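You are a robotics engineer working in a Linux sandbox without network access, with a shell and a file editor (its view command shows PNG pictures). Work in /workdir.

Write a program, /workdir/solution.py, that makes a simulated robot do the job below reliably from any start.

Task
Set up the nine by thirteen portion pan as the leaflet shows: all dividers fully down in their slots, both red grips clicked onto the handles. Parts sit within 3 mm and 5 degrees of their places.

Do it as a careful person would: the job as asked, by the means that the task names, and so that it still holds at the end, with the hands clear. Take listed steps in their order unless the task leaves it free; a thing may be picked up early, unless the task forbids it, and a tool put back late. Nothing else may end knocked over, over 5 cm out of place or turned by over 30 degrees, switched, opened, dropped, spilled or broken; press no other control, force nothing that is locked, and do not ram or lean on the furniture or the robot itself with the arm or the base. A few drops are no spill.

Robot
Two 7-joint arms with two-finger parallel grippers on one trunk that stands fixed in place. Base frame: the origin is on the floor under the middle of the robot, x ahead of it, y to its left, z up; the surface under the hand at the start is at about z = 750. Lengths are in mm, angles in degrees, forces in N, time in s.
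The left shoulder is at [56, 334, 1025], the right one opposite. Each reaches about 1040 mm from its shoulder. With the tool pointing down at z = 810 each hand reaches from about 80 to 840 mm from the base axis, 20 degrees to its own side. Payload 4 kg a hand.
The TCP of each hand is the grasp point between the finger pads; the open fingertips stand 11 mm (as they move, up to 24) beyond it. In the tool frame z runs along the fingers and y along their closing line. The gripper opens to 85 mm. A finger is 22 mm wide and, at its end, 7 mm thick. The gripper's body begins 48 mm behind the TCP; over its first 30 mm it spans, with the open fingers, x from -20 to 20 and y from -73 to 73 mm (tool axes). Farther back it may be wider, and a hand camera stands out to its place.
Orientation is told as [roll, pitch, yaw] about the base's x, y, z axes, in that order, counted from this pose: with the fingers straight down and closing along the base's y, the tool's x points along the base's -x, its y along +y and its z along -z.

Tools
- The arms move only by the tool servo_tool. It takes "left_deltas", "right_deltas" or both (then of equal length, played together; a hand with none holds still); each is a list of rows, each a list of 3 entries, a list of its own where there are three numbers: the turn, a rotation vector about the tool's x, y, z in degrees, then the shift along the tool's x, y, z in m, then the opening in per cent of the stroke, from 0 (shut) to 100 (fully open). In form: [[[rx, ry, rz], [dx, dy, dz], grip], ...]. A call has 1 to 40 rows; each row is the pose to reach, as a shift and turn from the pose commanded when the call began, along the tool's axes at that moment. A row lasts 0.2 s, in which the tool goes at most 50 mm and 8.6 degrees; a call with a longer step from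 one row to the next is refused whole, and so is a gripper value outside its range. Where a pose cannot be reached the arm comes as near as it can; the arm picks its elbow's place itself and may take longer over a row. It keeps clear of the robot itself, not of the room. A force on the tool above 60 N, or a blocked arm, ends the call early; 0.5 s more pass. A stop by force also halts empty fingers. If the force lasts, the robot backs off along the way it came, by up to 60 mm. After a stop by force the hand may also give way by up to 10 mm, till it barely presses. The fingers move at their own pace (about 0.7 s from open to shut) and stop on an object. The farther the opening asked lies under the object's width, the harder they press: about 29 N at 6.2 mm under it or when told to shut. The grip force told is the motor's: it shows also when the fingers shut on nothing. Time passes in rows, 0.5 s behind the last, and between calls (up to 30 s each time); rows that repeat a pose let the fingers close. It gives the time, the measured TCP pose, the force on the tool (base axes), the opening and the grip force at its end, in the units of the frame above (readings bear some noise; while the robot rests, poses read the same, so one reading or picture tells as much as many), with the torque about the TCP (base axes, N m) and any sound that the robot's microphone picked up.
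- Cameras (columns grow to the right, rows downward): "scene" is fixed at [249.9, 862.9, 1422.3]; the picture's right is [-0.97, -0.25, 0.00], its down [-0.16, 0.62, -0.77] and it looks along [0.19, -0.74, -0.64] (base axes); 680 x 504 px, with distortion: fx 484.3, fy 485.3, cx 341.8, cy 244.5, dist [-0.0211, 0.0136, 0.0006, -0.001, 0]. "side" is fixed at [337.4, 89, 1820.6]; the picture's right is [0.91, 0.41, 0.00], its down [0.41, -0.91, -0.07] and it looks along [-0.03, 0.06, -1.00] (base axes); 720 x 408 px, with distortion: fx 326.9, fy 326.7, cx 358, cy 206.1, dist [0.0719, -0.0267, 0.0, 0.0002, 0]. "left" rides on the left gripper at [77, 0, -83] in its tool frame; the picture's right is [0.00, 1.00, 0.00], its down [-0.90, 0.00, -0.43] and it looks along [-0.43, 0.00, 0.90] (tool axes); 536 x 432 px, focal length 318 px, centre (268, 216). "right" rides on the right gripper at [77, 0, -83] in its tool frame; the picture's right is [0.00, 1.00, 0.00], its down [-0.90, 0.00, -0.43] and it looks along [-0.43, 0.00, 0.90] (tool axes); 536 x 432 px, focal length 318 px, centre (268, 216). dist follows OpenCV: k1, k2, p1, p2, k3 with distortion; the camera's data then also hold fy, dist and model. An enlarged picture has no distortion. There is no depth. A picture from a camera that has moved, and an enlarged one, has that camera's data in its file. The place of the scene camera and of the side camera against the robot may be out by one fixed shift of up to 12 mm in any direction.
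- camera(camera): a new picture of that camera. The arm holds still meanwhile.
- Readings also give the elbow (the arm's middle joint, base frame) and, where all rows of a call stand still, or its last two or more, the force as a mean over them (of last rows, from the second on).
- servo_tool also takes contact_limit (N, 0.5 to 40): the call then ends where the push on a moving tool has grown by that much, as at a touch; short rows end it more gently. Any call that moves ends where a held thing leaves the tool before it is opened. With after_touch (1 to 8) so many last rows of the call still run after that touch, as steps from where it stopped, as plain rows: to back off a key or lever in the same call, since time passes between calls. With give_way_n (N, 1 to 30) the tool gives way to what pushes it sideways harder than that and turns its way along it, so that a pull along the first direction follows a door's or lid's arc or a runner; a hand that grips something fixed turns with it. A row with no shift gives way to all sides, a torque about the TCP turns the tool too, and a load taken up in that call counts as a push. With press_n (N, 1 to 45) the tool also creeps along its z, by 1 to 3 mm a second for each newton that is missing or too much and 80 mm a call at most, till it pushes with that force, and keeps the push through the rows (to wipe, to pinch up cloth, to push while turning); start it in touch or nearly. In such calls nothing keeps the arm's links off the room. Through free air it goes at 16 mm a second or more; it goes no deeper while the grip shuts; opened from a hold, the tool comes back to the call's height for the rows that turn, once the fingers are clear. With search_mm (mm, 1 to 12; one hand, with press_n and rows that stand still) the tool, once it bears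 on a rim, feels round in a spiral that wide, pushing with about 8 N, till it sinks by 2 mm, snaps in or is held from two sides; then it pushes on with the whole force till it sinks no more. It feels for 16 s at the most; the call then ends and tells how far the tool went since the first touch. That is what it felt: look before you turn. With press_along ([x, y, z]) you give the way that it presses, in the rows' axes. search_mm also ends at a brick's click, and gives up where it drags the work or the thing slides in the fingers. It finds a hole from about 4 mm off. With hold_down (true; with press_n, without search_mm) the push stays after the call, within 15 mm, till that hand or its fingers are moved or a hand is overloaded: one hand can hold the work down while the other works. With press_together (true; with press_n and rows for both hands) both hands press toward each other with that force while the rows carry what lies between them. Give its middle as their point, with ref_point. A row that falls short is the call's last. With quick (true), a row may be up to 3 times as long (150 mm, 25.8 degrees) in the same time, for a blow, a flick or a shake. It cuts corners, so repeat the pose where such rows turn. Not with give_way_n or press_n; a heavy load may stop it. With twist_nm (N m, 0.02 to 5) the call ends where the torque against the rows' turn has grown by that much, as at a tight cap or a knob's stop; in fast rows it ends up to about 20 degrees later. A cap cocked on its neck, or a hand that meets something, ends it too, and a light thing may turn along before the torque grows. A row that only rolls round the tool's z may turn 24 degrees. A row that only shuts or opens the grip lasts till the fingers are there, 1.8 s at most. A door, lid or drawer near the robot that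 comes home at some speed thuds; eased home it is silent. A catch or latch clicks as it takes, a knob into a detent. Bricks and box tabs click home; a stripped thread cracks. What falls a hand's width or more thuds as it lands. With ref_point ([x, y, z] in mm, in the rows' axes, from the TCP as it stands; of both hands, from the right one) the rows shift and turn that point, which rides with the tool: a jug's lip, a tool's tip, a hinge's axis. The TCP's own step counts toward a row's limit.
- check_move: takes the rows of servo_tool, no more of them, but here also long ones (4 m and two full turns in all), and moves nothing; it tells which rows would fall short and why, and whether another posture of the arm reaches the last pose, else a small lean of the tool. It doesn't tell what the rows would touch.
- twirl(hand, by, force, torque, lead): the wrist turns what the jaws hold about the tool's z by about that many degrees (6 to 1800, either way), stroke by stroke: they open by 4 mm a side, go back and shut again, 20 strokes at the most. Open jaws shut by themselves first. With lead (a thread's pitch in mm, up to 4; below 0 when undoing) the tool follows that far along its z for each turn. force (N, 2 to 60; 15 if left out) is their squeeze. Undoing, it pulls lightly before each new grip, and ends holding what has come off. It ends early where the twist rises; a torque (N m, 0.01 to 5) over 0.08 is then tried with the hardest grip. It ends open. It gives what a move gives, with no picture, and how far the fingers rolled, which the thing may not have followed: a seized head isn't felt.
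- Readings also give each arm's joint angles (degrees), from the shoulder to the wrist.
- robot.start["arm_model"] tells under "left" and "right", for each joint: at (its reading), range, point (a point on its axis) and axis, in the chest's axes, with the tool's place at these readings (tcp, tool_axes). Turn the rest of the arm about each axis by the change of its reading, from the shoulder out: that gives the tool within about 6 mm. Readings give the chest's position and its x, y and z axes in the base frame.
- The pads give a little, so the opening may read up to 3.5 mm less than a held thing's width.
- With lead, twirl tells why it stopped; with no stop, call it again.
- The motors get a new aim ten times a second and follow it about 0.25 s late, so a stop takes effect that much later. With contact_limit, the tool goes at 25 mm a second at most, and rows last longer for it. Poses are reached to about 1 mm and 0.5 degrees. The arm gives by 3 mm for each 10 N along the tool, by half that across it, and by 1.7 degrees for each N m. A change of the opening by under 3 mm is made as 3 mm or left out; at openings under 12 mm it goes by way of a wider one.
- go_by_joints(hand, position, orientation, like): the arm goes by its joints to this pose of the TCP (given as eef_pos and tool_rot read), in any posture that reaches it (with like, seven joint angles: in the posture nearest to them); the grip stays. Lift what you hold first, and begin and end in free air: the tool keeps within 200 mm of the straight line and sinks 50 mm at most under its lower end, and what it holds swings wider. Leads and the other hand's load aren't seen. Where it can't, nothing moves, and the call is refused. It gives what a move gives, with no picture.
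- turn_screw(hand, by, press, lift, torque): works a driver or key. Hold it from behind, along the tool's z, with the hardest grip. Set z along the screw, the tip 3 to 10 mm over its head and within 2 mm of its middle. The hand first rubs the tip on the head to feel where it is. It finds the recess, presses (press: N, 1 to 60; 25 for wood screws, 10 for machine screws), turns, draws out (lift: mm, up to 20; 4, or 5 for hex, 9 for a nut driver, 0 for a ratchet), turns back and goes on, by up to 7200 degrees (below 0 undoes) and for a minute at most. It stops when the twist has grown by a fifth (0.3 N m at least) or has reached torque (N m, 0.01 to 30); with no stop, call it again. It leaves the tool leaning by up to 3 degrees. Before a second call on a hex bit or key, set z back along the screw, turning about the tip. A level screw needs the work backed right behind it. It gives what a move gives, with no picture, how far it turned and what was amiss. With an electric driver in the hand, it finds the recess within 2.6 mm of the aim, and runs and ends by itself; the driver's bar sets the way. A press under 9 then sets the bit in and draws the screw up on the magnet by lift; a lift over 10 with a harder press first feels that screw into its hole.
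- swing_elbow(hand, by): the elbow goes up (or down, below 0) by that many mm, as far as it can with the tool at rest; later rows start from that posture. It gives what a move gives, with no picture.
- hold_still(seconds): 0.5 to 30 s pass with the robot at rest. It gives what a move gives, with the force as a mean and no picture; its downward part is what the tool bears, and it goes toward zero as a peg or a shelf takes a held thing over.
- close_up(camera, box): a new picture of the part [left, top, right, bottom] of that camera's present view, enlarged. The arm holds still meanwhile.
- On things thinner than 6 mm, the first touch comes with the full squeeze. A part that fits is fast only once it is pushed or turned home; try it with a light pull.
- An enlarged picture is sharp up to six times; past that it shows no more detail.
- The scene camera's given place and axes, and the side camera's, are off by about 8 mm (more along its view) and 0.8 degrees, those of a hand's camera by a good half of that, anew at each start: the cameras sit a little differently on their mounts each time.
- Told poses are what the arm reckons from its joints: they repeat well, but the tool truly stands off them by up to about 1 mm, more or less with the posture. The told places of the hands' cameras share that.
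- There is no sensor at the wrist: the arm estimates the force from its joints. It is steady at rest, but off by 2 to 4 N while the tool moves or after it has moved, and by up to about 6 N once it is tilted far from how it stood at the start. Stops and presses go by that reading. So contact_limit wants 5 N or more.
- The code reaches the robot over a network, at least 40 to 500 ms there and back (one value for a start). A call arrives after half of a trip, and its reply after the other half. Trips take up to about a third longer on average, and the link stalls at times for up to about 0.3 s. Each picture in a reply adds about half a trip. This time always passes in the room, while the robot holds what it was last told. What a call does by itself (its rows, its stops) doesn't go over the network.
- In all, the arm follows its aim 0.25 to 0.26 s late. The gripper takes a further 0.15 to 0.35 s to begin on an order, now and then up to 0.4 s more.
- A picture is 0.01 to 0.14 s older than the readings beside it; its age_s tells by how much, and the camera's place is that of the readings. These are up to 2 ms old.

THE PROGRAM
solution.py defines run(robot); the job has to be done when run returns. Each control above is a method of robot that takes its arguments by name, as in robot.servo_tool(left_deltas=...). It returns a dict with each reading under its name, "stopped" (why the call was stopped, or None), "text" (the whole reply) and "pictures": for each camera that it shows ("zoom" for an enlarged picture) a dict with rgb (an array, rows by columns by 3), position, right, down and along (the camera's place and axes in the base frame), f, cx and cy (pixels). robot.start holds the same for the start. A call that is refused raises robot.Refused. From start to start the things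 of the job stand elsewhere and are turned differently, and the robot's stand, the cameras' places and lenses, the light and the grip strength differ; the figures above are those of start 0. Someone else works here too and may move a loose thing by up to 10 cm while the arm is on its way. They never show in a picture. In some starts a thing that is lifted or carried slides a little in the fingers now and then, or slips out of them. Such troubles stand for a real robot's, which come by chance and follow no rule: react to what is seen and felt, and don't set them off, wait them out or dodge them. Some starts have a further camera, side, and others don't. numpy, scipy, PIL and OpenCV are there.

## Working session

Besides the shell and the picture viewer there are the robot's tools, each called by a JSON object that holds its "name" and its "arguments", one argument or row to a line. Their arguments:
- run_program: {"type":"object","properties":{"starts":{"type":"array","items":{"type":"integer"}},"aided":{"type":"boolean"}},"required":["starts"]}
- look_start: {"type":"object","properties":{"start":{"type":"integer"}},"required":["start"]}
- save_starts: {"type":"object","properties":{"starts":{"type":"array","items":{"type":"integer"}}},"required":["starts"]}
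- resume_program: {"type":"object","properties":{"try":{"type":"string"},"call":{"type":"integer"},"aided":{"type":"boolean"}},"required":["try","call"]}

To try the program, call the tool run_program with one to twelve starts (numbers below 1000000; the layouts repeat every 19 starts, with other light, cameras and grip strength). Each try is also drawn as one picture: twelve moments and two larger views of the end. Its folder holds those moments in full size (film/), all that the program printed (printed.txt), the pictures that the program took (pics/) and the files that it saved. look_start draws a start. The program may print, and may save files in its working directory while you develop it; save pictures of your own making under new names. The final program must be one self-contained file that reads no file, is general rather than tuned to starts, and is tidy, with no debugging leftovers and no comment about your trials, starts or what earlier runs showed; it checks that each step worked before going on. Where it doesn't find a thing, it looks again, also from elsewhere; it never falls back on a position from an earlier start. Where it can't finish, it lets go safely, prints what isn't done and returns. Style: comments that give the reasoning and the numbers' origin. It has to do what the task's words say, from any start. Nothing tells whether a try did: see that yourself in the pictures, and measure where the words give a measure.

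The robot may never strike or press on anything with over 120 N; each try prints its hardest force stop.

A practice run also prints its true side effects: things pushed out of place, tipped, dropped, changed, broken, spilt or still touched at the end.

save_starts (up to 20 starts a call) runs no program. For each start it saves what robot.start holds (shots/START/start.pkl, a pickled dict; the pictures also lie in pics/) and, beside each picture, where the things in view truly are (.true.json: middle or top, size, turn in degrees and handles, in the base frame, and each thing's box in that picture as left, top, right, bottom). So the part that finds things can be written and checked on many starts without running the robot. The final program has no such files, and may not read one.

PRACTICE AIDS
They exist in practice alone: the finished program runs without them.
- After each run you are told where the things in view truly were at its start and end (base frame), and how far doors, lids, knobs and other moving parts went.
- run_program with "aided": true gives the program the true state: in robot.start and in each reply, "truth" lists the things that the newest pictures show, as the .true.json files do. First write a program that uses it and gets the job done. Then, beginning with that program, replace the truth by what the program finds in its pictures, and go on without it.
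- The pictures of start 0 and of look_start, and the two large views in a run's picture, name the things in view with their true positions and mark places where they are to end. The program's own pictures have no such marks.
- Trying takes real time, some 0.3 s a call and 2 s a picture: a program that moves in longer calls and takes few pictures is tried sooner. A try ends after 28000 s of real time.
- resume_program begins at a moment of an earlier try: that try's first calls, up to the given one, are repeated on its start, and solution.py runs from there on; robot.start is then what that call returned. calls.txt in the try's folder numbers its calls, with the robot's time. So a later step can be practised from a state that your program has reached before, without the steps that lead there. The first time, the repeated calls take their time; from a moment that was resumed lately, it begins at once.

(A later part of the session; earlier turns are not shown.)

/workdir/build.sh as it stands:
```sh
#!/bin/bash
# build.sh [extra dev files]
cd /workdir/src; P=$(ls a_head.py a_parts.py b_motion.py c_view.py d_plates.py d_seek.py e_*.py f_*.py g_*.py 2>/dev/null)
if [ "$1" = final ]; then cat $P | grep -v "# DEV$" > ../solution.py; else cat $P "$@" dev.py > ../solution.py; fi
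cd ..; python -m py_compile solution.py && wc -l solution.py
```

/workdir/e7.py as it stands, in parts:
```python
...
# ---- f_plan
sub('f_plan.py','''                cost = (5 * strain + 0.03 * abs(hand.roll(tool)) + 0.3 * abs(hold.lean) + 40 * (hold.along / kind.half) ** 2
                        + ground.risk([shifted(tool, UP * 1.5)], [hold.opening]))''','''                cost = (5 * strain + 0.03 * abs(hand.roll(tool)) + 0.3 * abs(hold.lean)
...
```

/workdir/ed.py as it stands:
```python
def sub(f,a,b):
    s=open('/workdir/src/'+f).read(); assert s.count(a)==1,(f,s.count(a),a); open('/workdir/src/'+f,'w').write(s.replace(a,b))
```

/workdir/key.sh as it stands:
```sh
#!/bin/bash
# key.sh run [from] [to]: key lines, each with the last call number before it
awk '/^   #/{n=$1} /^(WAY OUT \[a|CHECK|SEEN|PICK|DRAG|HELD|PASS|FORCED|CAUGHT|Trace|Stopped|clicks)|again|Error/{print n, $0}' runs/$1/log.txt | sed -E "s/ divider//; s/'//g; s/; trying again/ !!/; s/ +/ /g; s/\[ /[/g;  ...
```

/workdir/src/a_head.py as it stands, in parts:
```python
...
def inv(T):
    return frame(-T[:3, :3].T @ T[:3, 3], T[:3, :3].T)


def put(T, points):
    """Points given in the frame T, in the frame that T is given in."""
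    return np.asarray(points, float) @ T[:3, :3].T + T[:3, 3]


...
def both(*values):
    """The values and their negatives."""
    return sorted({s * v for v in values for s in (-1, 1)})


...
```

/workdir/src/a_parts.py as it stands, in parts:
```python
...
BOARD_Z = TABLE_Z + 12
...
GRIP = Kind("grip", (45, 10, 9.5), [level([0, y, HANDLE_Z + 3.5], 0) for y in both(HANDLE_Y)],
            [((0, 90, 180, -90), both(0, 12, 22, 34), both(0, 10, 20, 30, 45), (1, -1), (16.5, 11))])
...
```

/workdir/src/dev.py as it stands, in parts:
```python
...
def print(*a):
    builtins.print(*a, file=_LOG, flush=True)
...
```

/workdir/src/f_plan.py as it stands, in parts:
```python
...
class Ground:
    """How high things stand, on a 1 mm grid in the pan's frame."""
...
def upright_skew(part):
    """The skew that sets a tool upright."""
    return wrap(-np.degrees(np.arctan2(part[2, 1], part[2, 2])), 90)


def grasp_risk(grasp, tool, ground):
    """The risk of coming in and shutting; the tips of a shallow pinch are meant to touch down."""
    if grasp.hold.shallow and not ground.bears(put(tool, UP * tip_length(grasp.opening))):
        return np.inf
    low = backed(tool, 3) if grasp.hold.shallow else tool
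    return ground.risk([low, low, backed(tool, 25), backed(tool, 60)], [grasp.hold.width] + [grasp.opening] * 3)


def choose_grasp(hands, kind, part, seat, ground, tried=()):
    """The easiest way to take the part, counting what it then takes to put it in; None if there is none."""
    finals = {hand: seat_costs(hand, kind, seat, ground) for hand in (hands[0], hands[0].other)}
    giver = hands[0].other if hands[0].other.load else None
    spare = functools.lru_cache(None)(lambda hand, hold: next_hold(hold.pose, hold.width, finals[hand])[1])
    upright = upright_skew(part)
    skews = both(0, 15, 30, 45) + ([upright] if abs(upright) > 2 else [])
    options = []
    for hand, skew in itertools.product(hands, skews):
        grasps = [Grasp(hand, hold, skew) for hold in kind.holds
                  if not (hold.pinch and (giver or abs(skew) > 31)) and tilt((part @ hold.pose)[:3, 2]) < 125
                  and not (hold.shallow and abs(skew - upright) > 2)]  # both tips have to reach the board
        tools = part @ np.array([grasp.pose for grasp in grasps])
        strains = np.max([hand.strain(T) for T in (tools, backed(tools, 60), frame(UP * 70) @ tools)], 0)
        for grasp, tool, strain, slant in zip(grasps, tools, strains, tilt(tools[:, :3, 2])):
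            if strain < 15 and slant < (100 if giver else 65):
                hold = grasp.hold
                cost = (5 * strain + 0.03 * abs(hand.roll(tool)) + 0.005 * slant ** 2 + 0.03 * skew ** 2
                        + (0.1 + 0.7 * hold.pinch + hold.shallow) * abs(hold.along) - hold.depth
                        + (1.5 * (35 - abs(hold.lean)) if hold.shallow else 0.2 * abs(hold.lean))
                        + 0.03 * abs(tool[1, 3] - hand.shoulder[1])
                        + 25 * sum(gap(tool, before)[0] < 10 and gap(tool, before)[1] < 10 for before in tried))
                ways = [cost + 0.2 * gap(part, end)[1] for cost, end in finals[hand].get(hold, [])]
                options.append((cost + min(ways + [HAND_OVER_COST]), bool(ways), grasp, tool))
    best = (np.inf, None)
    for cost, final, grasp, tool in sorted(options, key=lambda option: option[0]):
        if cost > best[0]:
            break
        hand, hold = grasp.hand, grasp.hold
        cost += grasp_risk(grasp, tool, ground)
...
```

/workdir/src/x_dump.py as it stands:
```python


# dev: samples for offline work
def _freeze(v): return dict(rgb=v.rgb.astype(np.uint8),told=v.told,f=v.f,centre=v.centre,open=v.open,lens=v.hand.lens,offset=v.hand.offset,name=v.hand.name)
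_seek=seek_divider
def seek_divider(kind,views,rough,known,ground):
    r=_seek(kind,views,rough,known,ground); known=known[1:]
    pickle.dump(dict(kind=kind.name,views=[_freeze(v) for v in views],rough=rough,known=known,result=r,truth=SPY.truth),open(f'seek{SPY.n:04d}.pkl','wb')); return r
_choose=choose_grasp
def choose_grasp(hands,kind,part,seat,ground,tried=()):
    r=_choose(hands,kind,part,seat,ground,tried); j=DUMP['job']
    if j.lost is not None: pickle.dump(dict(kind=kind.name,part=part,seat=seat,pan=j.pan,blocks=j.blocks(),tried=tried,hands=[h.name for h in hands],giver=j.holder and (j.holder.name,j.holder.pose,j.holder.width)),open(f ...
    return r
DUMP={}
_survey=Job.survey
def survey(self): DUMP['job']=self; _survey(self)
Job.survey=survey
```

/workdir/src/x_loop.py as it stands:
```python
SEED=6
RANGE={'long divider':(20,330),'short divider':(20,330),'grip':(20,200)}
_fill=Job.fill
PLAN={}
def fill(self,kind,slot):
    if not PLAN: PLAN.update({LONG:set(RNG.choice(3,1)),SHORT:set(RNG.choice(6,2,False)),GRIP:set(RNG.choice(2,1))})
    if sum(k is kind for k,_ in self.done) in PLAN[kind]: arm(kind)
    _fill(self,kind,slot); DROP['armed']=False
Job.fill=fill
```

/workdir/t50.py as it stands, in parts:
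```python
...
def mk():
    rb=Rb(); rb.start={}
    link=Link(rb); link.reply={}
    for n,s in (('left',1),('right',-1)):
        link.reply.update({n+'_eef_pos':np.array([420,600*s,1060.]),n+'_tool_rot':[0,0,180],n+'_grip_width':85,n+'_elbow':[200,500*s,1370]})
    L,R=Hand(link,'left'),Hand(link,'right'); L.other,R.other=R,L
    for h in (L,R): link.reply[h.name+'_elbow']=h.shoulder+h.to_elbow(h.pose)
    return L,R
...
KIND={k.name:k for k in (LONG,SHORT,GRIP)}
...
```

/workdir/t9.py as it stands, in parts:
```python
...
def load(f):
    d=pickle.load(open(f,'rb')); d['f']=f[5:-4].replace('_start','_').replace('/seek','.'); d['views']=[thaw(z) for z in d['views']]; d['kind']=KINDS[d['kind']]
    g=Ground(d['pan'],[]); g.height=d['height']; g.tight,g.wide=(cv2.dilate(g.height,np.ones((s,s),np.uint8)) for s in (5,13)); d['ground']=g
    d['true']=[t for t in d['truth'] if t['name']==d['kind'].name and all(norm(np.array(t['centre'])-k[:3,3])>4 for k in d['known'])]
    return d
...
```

View /workdir/v/a.png

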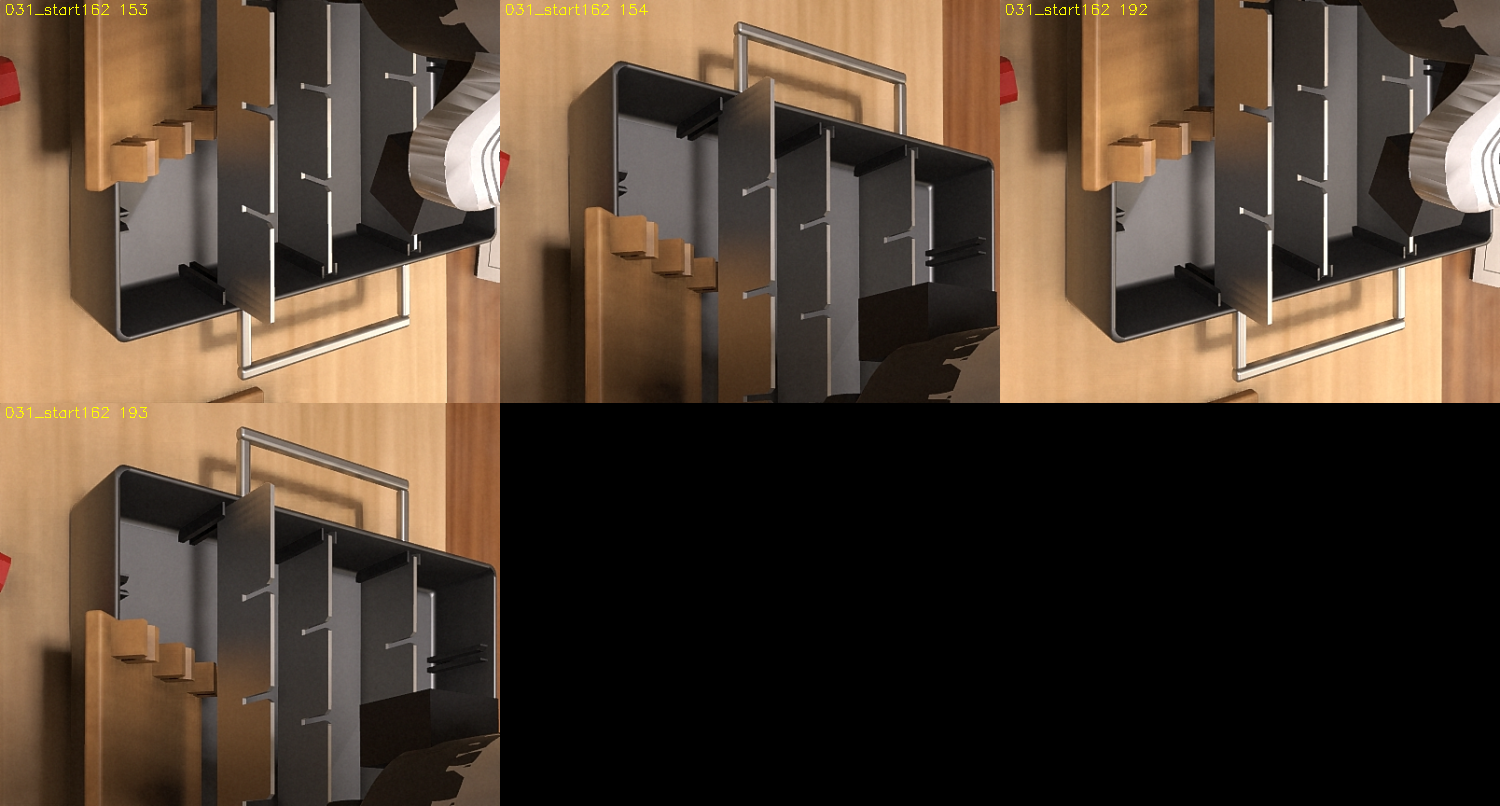

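```bash
cd /workdir && cat > e8.py <<'EOF'
from ed import sub
sub('f_plan.py','''    skews = both(0, 15, 30, 45) + ([upright] if abs(upright) > 2 else [])
    options = []
    for hand, skew in itertools.product(hands, skews):
''','''    skews = both(0, 15, 30, 45) + ([upright] if abs(upright) > 2 else [])
    stands = kind is not GRIP and not giver and abs(part[2, 1]) < np.sin(np.radians(35))
    options = []
    for hand, skew in itertools.product(hands, skews):
        # A divider that leans in a slot would jam there and lift its rack, unless the fingers right it.
        jams = stands and abs(skew - upright) > max(2, abs(upright) - 5)
''')
sub('f_plan.py','''                        + 0.03 * abs(tool[1, 3] - hand.shoulder[1])
                        + 25 * sum(''','''                        + 0.03 * abs(tool[1, 3] - hand.shoulder[1]) + 150 * jams
                        + 25 * sum(''')
EOF
python e8.py && ./build.sh x_dump.py x_force.py x_loop.py && cat > t53.py <<'EOF'
from t50 import *
L,R=mk()
for f in sorted(glob.glob('runs/0[23]*/plan*.pkl')):
    d=pickle.load(open(f,'rb')); kind=KIND[d['kind']]; part=d['part']
    if d['giver'] or kind is GRIP or abs(part[2,1])>0.574: continue
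    G=Ground(d['pan'],d['blocks'],min(BOARD_Z,put(part,kind.corners)[:,2].min()+3))
    g=choose_grasp([L,R],kind,part,d['seat'],G,d['tried'])
    print(f[5:-4].replace('_start','/').replace('plan',''),kind.name[0],put(inv(d['pan']),part[:3,3]).round().astype(int),'up',round(upright_skew(part)),g and (g.hand.name[0],g.hold.roll,g.hold.along,g.hold.lean,'skew',round(g.skew),grasp_risk(g,part@g.pose,G)),flush=True)
EOF
python t53.py | awk '{print}' | sed -E 's/ +/ /g; s/[,()]//g' | tr -d "'" | tail -60
```

```text
2410 solution.py
024/130/0103 l [-50 290 30] up -1 l 0 0 0 skew 0 0.0
024/130/0128 l [-49 289 29] up 0 l 0 0 0 skew 0 0.0
024/133/0120 l [-241 123 11] up -19 l 180 -47 -20 skew -15 0.0
024/133/0173 l [-50 253 31] up -1 l 0 0 0 skew 0 0.0
024/133/0368 s [-109 -251 30] up -1 l 0 21 0 skew 0 0.0
024/135/0533 s [-109 -397 28] up -6 r 0 -21 0 skew -6 0.0
024/135/0559 s [-107 -396 27] up -2 r 0 -21 0 skew -2 0.0
024/135/0586 s [-107 -394 28] up -1 r 0 -21 0 skew 0 0.0
025/131/0330 s [-108 -311 30] up 0 r 0 28.6 0 skew 0 0.0
027/142/0473 s [-110 -366 30] up 0 r 0 -21 0 skew 0 0.0
027/143/0066 l [-50 254 29] up 0 l 0 0 0 skew 0 0.0
027/145/0430 s [ -51 -208 16] up 4 l 0 -21 0 skew 4 0.0
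027/146/0092 l [-51 297 29] up 1 l 0 0 0 skew 0 0.0
027/146/0209 s [-108 -249 28] up 0 l 0 21 0 skew 0 0.0
027/146/0239 s [-108 -246 30] up 1 l 0 21 0 skew 0 0.0
027/146/0302 s [ -56 -117 61] up -6 l 0 -21 0 skew -6 0.0
027/146/0469 s [209 16 11] up 30 None
027/146/0529 s [210 17 11] up -29 None
027/146/0545 s [209 19 12] up 31 None
027/146/0677 s [210 18 11] up 30 None
027/146/0693 s [209 19 11] up 31 None
027/146/0709 s [210 19 12] up 32 None
027/146/0725 s [209 19 12] up 31 None
027/146/0787 s [210 18 12] up 30 None
027/146/0846 s [208 18 13] up 30 None
027/146/0862 s [209 19 11] up 31 None
027/146/0878 s [210 19 12] up 31 None
028/146/0863 s [ -94 -208 22] up -11 l 0 -21 0 skew -11 0.0
028/147/0275 s [-108 -309 26] up -1 l 0 -21 0 skew 0 0.0
028/147/0303 s [-108 -308 29] up 1 l 0 -21 0 skew 0 0.0
028/149/0243 s [ -87 -207 23] up 8 r 0 -21 0 skew 8 0.0
028/150/0060 l [-50 255 30] up 7 l 0 0 0 skew 7 0.0
029/146/0092 l [-51 295 30] up -2 l 0 0 0 skew -2 0.0
029/146/0243 s [-108 -251 29] up 0 l 0 21 0 skew 0 0.0
029/146/0309 s [ -55 -102 64] up -33 l 0 -21 0 skew -15 0.0
029/146/0441 s [-111 -369 28] up 0 r 0 -21 5 skew 0 0.0
030/308/0167 s [-109 -251 27] up 0 r 0 21 0 skew 0 0.0
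031/153/0430 s [-109 -400 29] up 0 r 0 21 0 skew 0 0.0
031/153/0455 s [-109 -401 29] up 0 r 0 21 0 skew 0 0.0
031/156/0093 l [-51 293 30] up 0 l 0 0 0 skew 0 0.0
031/156/0353 s [-108 -341 30] up -2 r 0 -21 0 skew 0 0.0
031/157/0371 s [ -29 -118 62] up -2 l 0 -21 0 skew 0 0.0
031/158/0251 s [-101 -252 30] up -7 r 0 -21 0 skew -7 0.0
031/159/0353 s [-28 8 74] up 1 l 0 -21 0 skew 0 0.0
031/160/0353 s [-108 -338 30] up 1 r 0 21 0 skew 0 0.0
031/160/0452 s [-106 -397 28] up -2 r 0 -21 0 skew 0 0.0
031/161/0060 l [-51 258 29] up 2 l 0 0 0 skew 2 0.0
031/161/0547 s [ -36 -208 23] up -9 r 0 36 0 skew -9 0.0
031/162/0138 l [-50 336 29] up -8 l 0 0 0 skew -8 0.0
```

{"name": "run_program", "arguments": {
  "starts": [162,163,164,165,166,167,168,169,170,171],
  "aided": true
}}

```text
start 162: the program ran to its end; ended at 1343 s after 566 calls; force stops 0; side effects: none; picture: runs/032_start162/film.png
truly, at the start (base frame, mm): portion pan middle [502.0, 185.0, 789.0], turned -90.0 degrees; long divider middle [450.0, 517.0, 793.0], turned 0.0 degrees; long divider middle [450.0, 477.0, 793.0], turned 0.0 degrees; long divider middle [450.0, 437.0, 793.0], turned 0.0 degrees; short divider middle [395.0, -66.0, 793.0], turned 0.0 degrees; short divider middle [395.0, -96.0, 793.0], turned 0.0 degrees; short divider middle [395.0, -126.0, 793.0], turned 0.0 degrees; short divider middle [395.0, -156.0, 793.0], turned 0.0 degrees; short divider middle [395.0, -186.0, 793.0], turned 0.0 degrees; short divider middle [396.0, -216.0, 793.0], turned 0.0 degrees; silicone grip middle [306.0, 319.0, 771.0], turned 73.0 degrees; silicone grip middle [311.0, 119.0, 771.0], turned -79.0 degrees; short divider holder middle [395.0, -141.0, 773.0], turned -90.0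 degrees; beech pastry board middle [452.0, 162.0, 756.0], turned -90.0 degrees; long divider holder middle [450.0, 477.0, 773.0], turned -90.0 degrees
truly, at the end (base frame, mm): portion pan middle [502.0, 186.0, 789.0], turned -90.0 degrees; long divider middle [445.0, 185.0, 789.0], turned -90.0 degrees; long divider middle [502.0, 186.0, 789.0], turned -90.0 degrees; long divider middle [560.0, 186.0, 789.0], turned -90.0 degrees; short divider middle [502.0, 303.0, 789.0], turned 0.0 degrees; short divider middle [503.0, 256.0, 789.0], turned 0.0 degrees; short divider middle [503.0, 210.0, 789.0], turned 0.0 degrees; short divider middle [503.0, 162.0, 789.0], turned 0.0 degrees; short divider middle [503.0, 115.0, 789.0], turned 0.0 degrees; short divider middle [503.0, 67.0, 789.0], turned 0.0 degrees; silicone grip middle [502.0, 386.0, 812.0], turned 90.0 degrees; silicone grip middle [503.0, -14.0, 812.0], turned -90.0 degrees; long divider holder middle [450.0, 478.0, 773.0], turned -90.0 degrees; plastic measure middle [510.0, -534.0, 753.0], turned 178.0 degrees; plastic measure middle [670.0, -642.0, 753.0], turned -5.0 degrees; plastic measure middle [690.0, -511.0, 752.0], turned 10.0 degrees
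a long divider slipped out of the left hand; trying again
a short divider slipped out of the left hand; trying again
a short divider slipped out of the right hand; trying again
a grip slipped out of the left hand; trying again
All nine dividers are down in their slots and both grips have clicked on.

start 163: the program ran to its end; ended at 1579 s after 664 calls; force stops 0; side effects: none; picture: runs/032_start163/film.png
truly, at the start (base frame, mm): portion pan middle [501.0, 137.0, 789.0], turned -90.0 degrees; long divider middle [450.0, 470.0, 793.0], turned 0.0 degrees; long divider middle [450.0, 430.0, 793.0], turned 0.0 degrees; long divider middle [450.0, 390.0, 793.0], turned 0.0 degrees; short divider middle [393.0, -113.0, 793.0], turned 0.0 degrees; short divider middle [393.0, -143.0, 793.0], turned 0.0 degrees; short divider middle [394.0, -173.0, 793.0], turned 0.0 degrees; short divider middle [394.0, -203.0, 793.0], turned 0.0 degrees; short divider middle [394.0, -233.0, 793.0], turned 0.0 degrees; short divider middle [394.0, -263.0, 793.0], turned 0.0 degrees; silicone grip middle [318.0, 270.0, 771.0], turned 163.0 degrees; silicone grip middle [338.0, 6.0, 771.0], turned 167.0 degrees; long divider holder middle [450.0, 430.0, 773.0], turned -90.0 degrees; short divider holder middle [394.0, -188.0, 773.0], turned -90.0 degrees; beech pastry board middle [451.0, 115.0, 756.0], turned -90.0 degrees; pan leaflet middle [772.0, 157.0, 883.0], turned -94.0 degrees
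truly, at the end (base frame, mm): portion pan middle [501.0, 137.0, 789.0], turned -90.0 degrees; long divider middle [444.0, 137.0, 789.0], turned -90.0 degrees; long divider middle [502.0, 137.0, 789.0], turned -90.0 degrees; long divider middle [559.0, 137.0, 789.0], turned -90.0 degrees; short divider middle [501.0, 255.0, 789.0], turned 0.0 degrees; short divider middle [502.0, 207.0, 789.0], turned 0.0 degrees; short divider middle [502.0, 160.0, 789.0], turned 0.0 degrees; short divider middle [502.0, 113.0, 789.0], turned 0.0 degrees; short divider middle [502.0, 66.0, 789.0], turned 0.0 degrees; short divider middle [502.0, 19.0, 789.0], turned 0.0 degrees; silicone grip middle [501.0, 337.0, 812.0], turned 90.0 degrees; silicone grip middle [502.0, -63.0, 812.0], turned 90.0 degrees; plastic measure middle [510.0, -634.0, 753.0], turned 178.0 degrees; long divider holder middle [450.0, 430.0, 773.0], turned -90.0 degrees
a long divider slipped out of the left hand; trying again
a short divider slipped out of the left hand; trying again
a short divider slipped out of the right hand; trying again
a short divider slipped out of the right hand; trying again
the grip is no longer where it was; trying again
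a grip slipped out of the left hand; trying again
All nine dividers are down in their slots and both grips have clicked on.

start 164: the program ran to its end; ended at 1308 s after 560 calls; force stops 0; side effects: none; picture: runs/032_start164/film.png
truly, at the start (base frame, mm): portion pan middle [499.0, 212.0, 789.0], turned -90.0 degrees; long divider middle [451.0, 545.0, 793.0], turned 0.0 degrees; long divider middle [451.0, 505.0, 793.0], turned 0.0 degrees; long divider middle [450.0, 465.0, 793.0], turned 0.0 degrees; short divider middle [389.0, -37.0, 793.0], turned 0.0 degrees; short divider middle [389.0, -67.0, 793.0], turned 0.0 degrees; short divider middle [389.0, -97.0, 793.0], turned 0.0 degrees; short divider middle [389.0, -127.0, 793.0], turned 0.0 degrees; short divider middle [388.0, -157.0, 793.0], turned 0.0 degrees; short divider middle [388.0, -187.0, 793.0], turned 0.0 degrees; silicone grip middle [311.0, 333.0, 771.0], turned -59.0 degrees; silicone grip middle [313.0, 106.0, 771.0], turned 0.0 degrees; short divider holder middle [389.0, -112.0, 773.0], turned -90.0 degrees; long divider holder middle [451.0, 505.0, 773.0], turned -90.0 degrees; beech pastry board middle [449.0, 190.0, 756.0], turned -90.0 degrees; pan leaflet middle [769.0, 152.0, 883.0], turned -89.0 degrees
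truly, at the end (base frame, mm): portion pan middle [499.0, 212.0, 789.0], turned -90.0 degrees; long divider middle [442.0, 212.0, 789.0], turned -90.0 degrees; long divider middle [499.0, 212.0, 789.0], turned -90.0 degrees; long divider middle [557.0, 211.0, 789.0], turned -90.0 degrees; short divider middle [500.0, 330.0, 789.0], turned 0.0 degrees; short divider middle [500.0, 282.0, 789.0], turned 0.0 degrees; short divider middle [500.0, 236.0, 789.0], turned 0.0 degrees; short divider middle [500.0, 188.0, 789.0], turned 0.0 degrees; short divider middle [499.0, 142.0, 789.0], turned 0.0 degrees; short divider middle [499.0, 94.0, 789.0], turned 0.0 degrees; silicone grip middle [501.0, 412.0, 812.0], turned -90.0 degrees; silicone grip middle [498.0, 12.0, 812.0], turned 90.0 degrees; long divider holder middle [450.0, 506.0, 773.0], turned -91.0 degrees; plastic measure middle [510.0, -584.0, 753.0], turned 178.0 degrees; plastic measure middle [670.0, -692.0, 753.0], turned -5.0 degrees; plastic measure middle [690.0, -560.0, 752.0], turned 10.0 degrees
a long divider slipped out of the left hand; trying again
a short divider slipped out of the left hand; trying again
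a short divider slipped out of the right hand; trying again
a grip slipped out of the left hand; trying again
All nine dividers are down in their slots and both grips have clicked on.

start 165: the program ran to its end; ended at 1095 s after 552 calls; force stops 0; side effects: none; picture: runs/032_start165/film.png
truly, at the start (base frame, mm): portion pan middle [645.0, 143.0, 789.0], turned -90.0 degrees; long divider middle [595.0, 476.0, 793.0], turned 0.0 degrees; long divider middle [595.0, 436.0, 793.0], turned 0.0 degrees; long divider middle [595.0, 396.0, 793.0], turned 0.0 degrees; short divider middle [537.0, -107.0, 793.0], turned 0.0 degrees; short divider middle [537.0, -137.0, 793.0], turned 0.0 degrees; short divider middle [537.0, -167.0, 793.0], turned 0.0 degrees; short divider middle [537.0, -197.0, 793.0], turned 0.0 degrees; short divider middle [537.0, -227.0, 793.0], turned 0.0 degrees; short divider middle [537.0, -257.0, 793.0], turned 0.0 degrees; silicone grip middle [472.0, 221.0, 771.0], turned 141.0 degrees; silicone grip middle [435.0, 101.0, 771.0], turned 1.0 degrees; short divider holder middle [537.0, -182.0, 773.0], turned -90.0 degrees; beech pastry board middle [595.0, 121.0, 756.0], turned -90.0 degrees
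truly, at the end (base frame, mm): portion pan middle [646.0, 143.0, 789.0], turned -90.0 degrees; long divider middle [589.0, 143.0, 789.0], turned -90.0 degrees; long divider middle [647.0, 143.0, 789.0], turned -90.0 degrees; long divider middle [704.0, 143.0, 789.0], turned -90.0 degrees; short divider middle [647.0, 261.0, 789.0], turned 0.0 degrees; short divider middle [647.0, 214.0, 789.0], turned 0.0 degrees; short divider middle [647.0, 167.0, 789.0], turned 0.0 degrees; short divider middle [647.0, 119.0, 789.0], turned 0.0 degrees; short divider middle [647.0, 72.0, 789.0], turned 0.0 degrees; short divider middle [647.0, 26.0, 789.0], turned 0.0 degrees; silicone grip middle [647.0, 343.0, 812.0], turned 90.0 degrees; silicone grip middle [646.0, -57.0, 812.0], turned 90.0 degrees; long divider holder middle [595.0, 436.0, 773.0], turned -90.0 degrees; plastic measure middle [660.0, -584.0, 753.0], turned 178.0 degrees
a long divider slipped out of the left hand; trying again
a short divider slipped out of the left hand; trying again
a short divider slipped out of the right hand; trying again
the grip is no longer where it was; trying again
a grip slipped out of the left hand; trying again
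All nine dividers are down in their slots and both grips have clicked on.

start 166: the program ran to its end; ended at 1775 s after 782 calls; force stops 5, the hardest at 70 N; side effects: pan grip2 is still touched; picture: runs/032_start166/film.png
truly, at the start (base frame, mm): portion pan middle [595.0, 194.0, 789.0], turned -90.0 degrees; long divider middle [543.0, 527.0, 793.0], turned 0.0 degrees; long divider middle [543.0, 487.0, 793.0], turned 0.0 degrees; long divider middle [543.0, 447.0, 793.0], turned 0.0 degrees; short divider middle [490.0, -57.0, 793.0], turned 0.0 degrees; short divider middle [490.0, -87.0, 793.0], turned 0.0 degrees; short divider middle [490.0, -117.0, 793.0], turned 0.0 degrees; short divider middle [490.0, -147.0, 793.0], turned 0.0 degrees; short divider middle [490.0, -177.0, 793.0], turned 0.0 degrees; short divider middle [491.0, -207.0, 793.0], turned 0.0 degrees; silicone grip middle [410.0, 256.0, 771.0], turned 0.0 degrees; silicone grip middle [394.0, 8.0, 771.0], turned 121.0 degrees; long divider holder middle [543.0, 487.0, 773.0], turned -90.0 degrees; short divider holder middle [490.0, -132.0, 773.0], turned -90.0 degrees; beech pastry board middle [546.0, 172.0, 756.0], turned -90.0 degrees
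truly, at the end (base frame, mm): portion pan middle [611.0, 132.0, 789.0], turned -105.0 degrees; long divider middle [556.0, 147.0, 789.0], turned -105.0 degrees; long divider middle [611.0, 132.0, 789.0], turned -106.0 degrees; long divider middle [666.0, 117.0, 789.0], turned -105.0 degrees; short divider middle [642.0, 246.0, 789.0], turned -15.0 degrees; short divider middle [630.0, 200.0, 789.0], turned -15.0 degrees; short divider middle [617.0, 154.0, 789.0], turned -15.0 degrees; short divider middle [605.0, 110.0, 789.0], turned -15.0 degrees; short divider middle [592.0, 64.0, 789.0], turned -15.0 degrees; short divider middle [580.0, 18.0, 789.0], turned -15.0 degrees; silicone grip middle [410.0, 256.0, 771.0], turned 0.0 degrees; silicone grip middle [483.0, -452.0, 1024.0], turned -77.0 degrees; long divider holder middle [552.0, 516.0, 773.0], turned -96.0 degrees; plastic measure middle [610.0, -584.0, 753.0], turned 178.0 degrees; short divider holder middle [491.0, -136.0, 773.0], turned -89.0 degrees
gain
a short divider slipped out of the left hand; trying again
a short divider slipped out of the left hand; trying again
a short divider slipped out of the left hand; trying again
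a grip slipped out of the right hand; trying again
a grip slipped out of the right hand; trying again
the fingers missed the grip; trying again
the grip was not seen in the right hand; trying again
the grip was not seen in the right hand; trying again
the right hand did not get to [470. 121. 790.]; trying again
the grip was not seen in the right hand; trying again
the right hand did not get to [466. 111. 789.]; trying again
the grip was not seen in the right hand; trying again
the right hand did not get to [466. 111. 789.]; trying again
the grip was not seen in the right hand; trying again
Stopped, as the right hand did not get to [466. 111. 785.]. Not in place: 0 x long divider, 0 x short divider, 2 x grip.

start 167: the program ran to its end; ended at 1465 s after 636 calls; force stops 0; side effects: none; picture: runs/032_start167/film.png
truly, at the start (base frame, mm): portion pan middle [454.0, 71.0, 789.0], turned -91.0 degrees; long divider middle [407.0, 405.0, 793.0], turned -1.0 degrees; long divider middle [407.0, 365.0, 793.0], turned -1.0 degrees; long divider middle [406.0, 325.0, 793.0], turned -1.0 degrees; short divider middle [343.0, -178.0, 793.0], turned -1.0 degrees; short divider middle [343.0, -208.0, 793.0], turned -1.0 degrees; short divider middle [343.0, -238.0, 793.0], turned -1.0 degrees; short divider middle [342.0, -268.0, 793.0], turned -1.0 degrees; short divider middle [342.0, -298.0, 793.0], turned -1.0 degrees; short divider middle [342.0, -328.0, 793.0], turned -1.0 degrees; silicone grip middle [277.0, 96.0, 771.0], turned -109.0 degrees; silicone grip middle [247.0, -60.0, 771.0], turned 60.0 degrees; short divider holder middle [342.0, -253.0, 773.0], turned -91.0 degrees; pan leaflet middle [749.0, 83.0, 883.0], turned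 -83.0 degrees; beech pastry board middle [403.0, 50.0, 756.0], turned -91.0 degrees; long divider holder middle [407.0, 365.0, 773.0], turned -91.0 degrees
truly, at the end (base frame, mm): portion pan middle [455.0, 71.0, 789.0], turned -91.0 degrees; long divider middle [399.0, 72.0, 789.0], turned -91.0 degrees; long divider middle [456.0, 71.0, 789.0], turned -91.0 degrees; long divider middle [513.0, 70.0, 789.0], turned -91.0 degrees; short divider middle [458.0, 189.0, 789.0], turned -1.0 degrees; short divider middle [457.0, 142.0, 789.0], turned -1.0 degrees; short divider middle [456.0, 95.0, 789.0], turned -1.0 degrees; short divider middle [456.0, 48.0, 789.0], turned -1.0 degrees; short divider middle [455.0, 1.0, 789.0], turned -1.0 degrees; short divider middle [454.0, -47.0, 789.0], turned -1.0 degrees; silicone grip middle [458.0, 271.0, 812.0], turned -91.0 degrees; silicone grip middle [453.0, -129.0, 812.0], turned 89.0 degrees; plastic measure middle [460.0, -634.0, 753.0], turned 178.0 degrees; plastic measure middle [640.0, -610.0, 752.0], turned 10.0 degrees; long divider holder middle [406.0, 364.0, 773.0], turned -90.0 degrees; plastic measure middle [620.0, -742.0, 753.0], turned -5.0 degrees
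a long divider slipped out of the left hand; trying again
a short divider slipped out of the right hand; trying again
a short divider slipped out of the right hand; trying again
a short divider slipped out of the right hand; trying again
a grip slipped out of the left hand; trying again
All nine dividers are down in their slots and both grips have clicked on.

start 168: the program ran to its end; ended at 1457 s after 651 calls; force stops 0; side effects: none; picture: runs/032_start168/film.png
truly, at the start (base frame, mm): portion pan middle [645.0, -20.0, 789.0], turned -89.0 degrees; long divider middle [592.0, 313.0, 793.0], turned 1.0 degrees; long divider middle [592.0, 273.0, 793.0], turned 1.0 degrees; long divider middle [593.0, 233.0, 793.0], turned 1.0 degrees; short divider middle [540.0, -271.0, 793.0], turned 1.0 degrees; short divider middle [540.0, -301.0, 793.0], turned 1.0 degrees; short divider middle [541.0, -331.0, 793.0], turned 1.0 degrees; short divider middle [541.0, -361.0, 793.0], turned 1.0 degrees; short divider middle [541.0, -391.0, 793.0], turned 1.0 degrees; short divider middle [542.0, -421.0, 793.0], turned 1.0 degrees; silicone grip middle [455.0, 75.0, 771.0], turned -123.0 degrees; silicone grip middle [437.0, -85.0, 771.0], turned 152.0 degrees; short divider holder middle [541.0, -346.0, 773.0], turned -89.0 degrees; beech pastry board middle [596.0, -42.0, 756.0], turned -89.0 degrees; long divider holder middle [592.0, 273.0, 773.0], turned -89.0 degrees
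truly, at the end (base frame, mm): portion pan middle [646.0, -20.0, 789.0], turned -89.0 degrees; long divider middle [589.0, -20.0, 789.0], turned -89.0 degrees; long divider middle [646.0, -20.0, 789.0], turned -89.0 degrees; long divider middle [704.0, -19.0, 789.0], turned -89.0 degrees; short divider middle [645.0, 98.0, 789.0], turned 1.0 degrees; short divider middle [646.0, 51.0, 789.0], turned 1.0 degrees; short divider middle [646.0, 4.0, 789.0], turned 1.0 degrees; short divider middle [647.0, -43.0, 789.0], turned 1.0 degrees; short divider middle [648.0, -91.0, 789.0], turned 1.0 degrees; short divider middle [648.0, -137.0, 789.0], turned 1.0 degrees; silicone grip middle [644.0, 180.0, 812.0], turned -89.0 degrees; silicone grip middle [649.0, -220.0, 812.0], turned 91.0 degrees; short divider holder middle [541.0, -338.0, 773.0], turned -89.0 degrees; plastic measure middle [660.0, -684.0, 753.0], turned 178.0 degrees
a long divider slipped out of the left hand; trying again
a long divider slipped out of the left hand; trying again
a long divider slipped out of the left hand; trying again
a short divider slipped out of the right hand; trying again
the short divider is not where it was in the fingers; trying again
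a short divider slipped out of the right hand; trying again
a short divider slipped out of the right hand; trying again
a grip slipped out of the left hand; trying again
All nine dividers are down in their slots and both grips have clicked on.

start 169: the program ran to its end; ended at 1508 s after 695 calls; force stops 0; side effects: none; picture: runs/032_start169/film.png
truly, at the start (base frame, mm): portion pan middle [595.0, 93.0, 789.0], turned -90.0 degrees; long divider middle [545.0, 426.0, 793.0], turned 0.0 degrees; long divider middle [545.0, 386.0, 793.0], turned 0.0 degrees; long divider middle [545.0, 346.0, 793.0], turned 0.0 degrees; short divider middle [487.0, -157.0, 793.0], turned 0.0 degrees; short divider middle [487.0, -187.0, 793.0], turned 0.0 degrees; short divider middle [487.0, -217.0, 793.0], turned 0.0 degrees; short divider middle [487.0, -247.0, 793.0], turned 0.0 degrees; short divider middle [487.0, -277.0, 793.0], turned 0.0 degrees; short divider middle [487.0, -307.0, 793.0], turned 0.0 degrees; silicone grip middle [409.0, 116.0, 771.0], turned -90.0 degrees; silicone grip middle [407.0, -64.0, 771.0], turned -37.0 degrees; short divider holder middle [487.0, -232.0, 773.0], turned -90.0 degrees; beech pastry board middle [545.0, 71.0, 756.0], turned -90.0 degrees; long divider holder middle [545.0, 386.0, 773.0], turned -90.0 degrees
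truly, at the end (base frame, mm): portion pan middle [596.0, 93.0, 789.0], turned -90.0 degrees; long divider middle [539.0, 93.0, 789.0], turned -90.0 degrees; long divider middle [596.0, 93.0, 789.0], turned -90.0 degrees; long divider middle [653.0, 93.0, 789.0], turned 90.0 degrees; short divider middle [595.0, 210.0, 789.0], turned 0.0 degrees; short divider middle [596.0, 164.0, 789.0], turned 0.0 degrees; short divider middle [596.0, 117.0, 789.0], turned 0.0 degrees; short divider middle [597.0, 70.0, 789.0], turned 0.0 degrees; short divider middle [597.0, 22.0, 789.0], turned 0.0 degrees; short divider middle [597.0, -25.0, 789.0], turned 0.0 degrees; silicone grip middle [595.0, 293.0, 812.0], turned -90.0 degrees; silicone grip middle [596.0, -107.0, 812.0], turned -90.0 degrees; plastic measure middle [610.0, -634.0, 753.0], turned 178.0 degrees; long divider holder middle [543.0, 392.0, 773.0], turned -94.0 degrees
a long divider slipped out of the left hand; trying again
a long divider slipped out of the right hand; trying again
a short divider slipped out of the right hand; trying again
a short divider slipped out of the right hand; trying again
the fingers missed the short divider; trying again
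a grip slipped out of the left hand; trying again
All nine dividers are down in their slots and both grips have clicked on.

start 170: the program ran to its end; ended at 1273 s after 573 calls; force stops 0; side effects: none; picture: runs/032_start170/film.png
truly, at the start (base frame, mm): portion pan middle [507.0, 190.0, 789.0], turned -90.0 degrees; long divider middle [457.0, 523.0, 793.0], turned 0.0 degrees; long divider middle [457.0, 483.0, 793.0], turned 0.0 degrees; long divider middle [457.0, 443.0, 793.0], turned 0.0 degrees; short divider middle [399.0, -60.0, 793.0], turned 0.0 degrees; short divider middle [399.0, -90.0, 793.0], turned 0.0 degrees; short divider middle [399.0, -120.0, 793.0], turned 0.0 degrees; short divider middle [399.0, -150.0, 793.0], turned 0.0 degrees; short divider middle [399.0, -180.0, 793.0], turned 0.0 degrees; short divider middle [399.0, -210.0, 793.0], turned 0.0 degrees; silicone grip middle [306.0, 273.0, 771.0], turned 127.0 degrees; silicone grip middle [314.0, 134.0, 771.0], turned -29.0 degrees; short divider holder middle [399.0, -135.0, 773.0], turned -90.0 degrees; beech pastry board middle [457.0, 168.0, 756.0], turned -90.0 degrees; long divider holder middle [457.0, 483.0, 773.0], turned -90.0 degrees; pan leaflet middle [771.0, 131.0, 883.0], turned -92.0 degrees
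truly, at the end (base frame, mm): portion pan middle [508.0, 190.0, 789.0], turned -90.0 degrees; long divider middle [451.0, 190.0, 789.0], turned -90.0 degrees; long divider middle [508.0, 190.0, 789.0], turned 90.0 degrees; long divider middle [565.0, 190.0, 789.0], turned -90.0 degrees; short divider middle [508.0, 307.0, 789.0], turned 0.0 degrees; short divider middle [509.0, 260.0, 789.0], turned 0.0 degrees; short divider middle [508.0, 213.0, 789.0], turned 0.0 degrees; short divider middle [508.0, 166.0, 789.0], turned 0.0 degrees; short divider middle [508.0, 119.0, 789.0], turned 0.0 degrees; short divider middle [508.0, 72.0, 789.0], turned 0.0 degrees; silicone grip middle [509.0, 390.0, 812.0], turned 90.0 degrees; silicone grip middle [508.0, -10.0, 812.0], turned -90.0 degrees; long divider holder middle [457.0, 483.0, 773.0], turned -90.0 degrees; plastic measure middle [510.0, -534.0, 753.0], turned 178.0 degrees; plastic measure middle [670.0, -642.0, 753.0], turned -5.0 degrees
a long divider slipped out of the left hand; trying again
a short divider slipped out of the left hand; trying again
a short divider slipped out of the right hand; trying again
a grip slipped out of the left hand; trying again
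All nine dividers are down in their slots and both grips have clicked on.

start 171: the program ran to its end; ended at 1479 s after 663 calls; force stops 0; side effects: none; picture: runs/032_start171/film.png
truly, at the start (base frame, mm): portion pan middle [448.0, 162.0, 789.0], turned -89.0 degrees; long divider middle [392.0, 494.0, 793.0], turned 1.0 degrees; long divider middle [393.0, 454.0, 793.0], turned 1.0 degrees; long divider middle [394.0, 414.0, 793.0], turned 1.0 degrees; short divider middle [345.0, -90.0, 793.0], turned 1.0 degrees; short divider middle [345.0, -120.0, 793.0], turned 1.0 degrees; short divider middle [346.0, -150.0, 793.0], turned 1.0 degrees; short divider middle [346.0, -180.0, 793.0], turned 1.0 degrees; short divider middle [347.0, -210.0, 793.0], turned 1.0 degrees; short divider middle [347.0, -240.0, 793.0], turned 1.0 degrees; silicone grip middle [260.0, 293.0, 771.0], turned -131.0 degrees; silicone grip middle [250.0, 74.0, 771.0], turned -130.0 degrees; short divider holder middle [346.0, -165.0, 773.0], turned -89.0 degrees; beech pastry board middle [399.0, 139.0, 756.0], turned -89.0 degrees; long divider holder middle [393.0, 454.0, 773.0], turned -89.0 degrees; pan leaflet middle [741.0, 198.0, 883.0], turned -99.0 degrees
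truly, at the end (base frame, mm): portion pan middle [448.0, 163.0, 789.0], turned -89.0 degrees; long divider middle [391.0, 162.0, 789.0], turned -89.0 degrees; long divider middle [449.0, 163.0, 789.0], turned -89.0 degrees; long divider middle [506.0, 164.0, 789.0], turned -89.0 degrees; short divider middle [447.0, 280.0, 789.0], turned 1.0 degrees; short divider middle [447.0, 233.0, 789.0], turned 1.0 degrees; short divider middle [448.0, 187.0, 789.0], turned -179.0 degrees; short divider middle [449.0, 139.0, 789.0], turned 1.0 degrees; short divider middle [449.0, 93.0, 789.0], turned 1.0 degrees; short divider middle [451.0, 44.0, 789.0], turned 1.0 degrees; silicone grip middle [445.0, 363.0, 812.0], turned -89.0 degrees; silicone grip middle [452.0, -37.0, 812.0], turned -89.0 degrees; plastic measure middle [460.0, -584.0, 753.0], turned 178.0 degrees; long divider holder middle [392.0, 469.0, 773.0], turned -89.0 degrees; plastic measure middle [620.0, -692.0, 753.0], turned -5.0 degrees
a long divider slipped out of the left hand; trying again
a long divider slipped out of the left hand; trying again
a short divider slipped out of the right hand; trying again
a short divider slipped out of the right hand; trying again
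a grip slipped out of the left hand; trying again
All nine dividers are down in their slots and both grips have clicked on.
```

```bash
cd /workdir && ./key.sh 032_start166 | cut -c1-220 | tail -120
```

```text
#74 FORCED DROP row 1 of 17
#75 a long slipped out of the left hand !!
#93 SEEN long [-47. 234.7 14.2] x [-1. 0.3 0.1] z [-0.3 -1. 0.] 0.78 err [0 0 -2] tilt 89
#93 PICK long left [547.4 427.8 776.2] {roll 0 along 125 lean 10 depth 25 skew 30}
#99 WAY OUT [array([0. 0. 12.]) array([11.9 43.4 12.])]
#106 HELD [1.7 0.4 14.5] [-0.6 4.4 -0.1] 0.54 err [0 -2 2] tilt 58
#185 FORCED DROP row 0 of 15
#186 a short slipped out of the left hand !!
#206 SEEN short [-108.5 -209.5 11.2] x [-1. -0. 0.1] z [-0. 1. 0.1] 0.8 err [0 0 0] tilt 83
#206 PICK short right [489.9 -17.2 773.2] {roll -90 along 12 lean 35 depth 2 skew 7}
#212 WAY OUT [array([0. 0. 12.]) array([-89.9 -3.7 12.])]
#222 HELD [-1.1 3.8 -1.] [-2.3 -1.1 1.] 0.7 err [1 1 4] tilt 82
#244 SEEN short [1.4 -1.2 49.6] x [0.9 0.5 0.] z [-0.5 0.9 0.] 0.84 err [0 -1 -1] tilt 90
#246 PICK short left [597.2 192.5 811.6] {roll 0 along -80 lean -20 depth 15 skew 45}
#394 FORCED DROP row 7 of 13
#395 a short slipped out of the right hand !!
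#415 SEEN short [-32.3 -139.8 51.9] x [1. 0. -0.] z [-0. 1. -0.] 0.76 err [1 -1 -1] tilt 90
#415 PICK short left [564.6 53. 813.9] {roll 90 along -12 lean 25 depth 2 skew 0}
#424 a short slipped out of the left hand !!
#446 SEEN short [-0.1 181.7 28.7] x [1. -0.3 0.] z [-0. 0. 1.] 0.74 err [13 44 2] tilt 0
#457 SEEN short [0.1 159.3 45.9] x [1. -0.3 0.] z [-0.3 -0.9 -0.2] 0.7 err [7 22 19] tilt 0
#457 PICK short left [661.2 339.4 807.9] {roll -90 along -18 lean 35 depth 2 skew -11}
#467 a short slipped out of the left hand !!
#495 SEEN short [-0.4 161.1 47.6] x [-1. 0.3 -0.] z [-0.3 -0.9 -0.2] 0.73 err [7 23 21] tilt 0
#505 SEEN short [-1.2 161.8 47.9] x [1. -0.3 0.] z [-0.3 -1. -0.1] 0.75 err [7 24 21] tilt 0
#505 PICK short left [654. 294. 809.9] {roll -90 along -12 lean 35 depth 2 skew -3}
#515 a short slipped out of the left hand !!
#533 SEEN short [-3.5 -164.5 54.2] x [-1. 0.3 0.] z [-0.3 -1. 0.] 0.69 err [0 -1 -1] tilt 90
#544 SEEN short [-3.2 -163.9 53.9] x [1. -0.3 0.] z [-0.3 -1. 0.] 0.75 err [1 0 -1] tilt 90
#547 PICK short right [562.8 -26.1 815.9] {roll 0 along -80 lean 5 depth 15 skew -30}
#628 SEEN grip [-179.6 -177.1 9.3] x [-0.9 -0.5 0.] z [-0. 0. 1.] 0.8 err [0 0 0] tilt 0
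#628 PICK grip right [390.5 8.1 771.3] {roll 0 along 0 lean 0 depth 16.5 skew 0}
#634 FORCED DROP row 2 of 10
#635 a grip slipped out of the right hand !!
#648 SEEN grip [-94.4 -197.8 9.8] x [-1. -0. 0.] z [0. -1. -0.2] 0.9 err [0 0 0] tilt 99
#648 PICK grip right [466.8 -34.8 771.8] {roll 90 along 34 lean 10 depth 11 skew 14}
#653 WAY OUT [array([0. 0. 3.]) array([-30.  -0.4 3.])]
#654 a grip slipped out of the right hand !!
#668 SEEN grip [-95.7 -194.3 9.6] x [-1. -0. -0.] z [0. -1. -0.] 0.89 err [1 0 0] tilt 90
#668 PICK grip right [466.6 -31.1 771.6] {roll 90 along 34 lean 10 depth 11 skew 0}
#675 the fingers missed the grip !!
#687 SEEN grip [-95.4 -194. 10.2] x [-1. -0. 0.] z [0. -1. 0.1] 0.73 err [0 -1 0] tilt 101
#687 PICK grip right [467.1 -30.6 772.2] {roll 90 along 34 lean 20 depth 11 skew 0}
#692 WAY OUT [array([0. 0. 3.]) array([-30.  -1.1 3.])]
#705 HELD [0. 0. 0.] [0. 0. 0.] 0 err [-18 -17 23] tilt 75
#705 the grip was not seen in the right hand !!
#721 HELD [0. -5.2 0.7] [0. -0. -0.5] 0.2 err [-25 -23 19] tilt 61
#721 the grip was not seen in the right hand !!
#725 the right hand did not get to [470. 121. 790.] !!
#740 HELD [0. 0. 0.] [0. 0. 0.] 0 err [-22 -22 17] tilt 62
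#740 the grip was not seen in the right hand !!
#742 the right hand did not get to [466. 111. 789.] !!
#757 HELD [0. 0. 0.] [0. 0. 0.] 0 err [-22 -22 17] tilt 63
#757 the grip was not seen in the right hand !!
#761 the right hand did not get to [466. 111. 789.] !!
#776 HELD [0. 0. 0.] [0. 0. 0.] 0 err [-23 -23 18] tilt 64
#776 the grip was not seen in the right hand !!
#779 Stopped as the right hand did not get to [466. 111. 785.]. Not in place 0 x long 0 x short divider 2 x grip.
```

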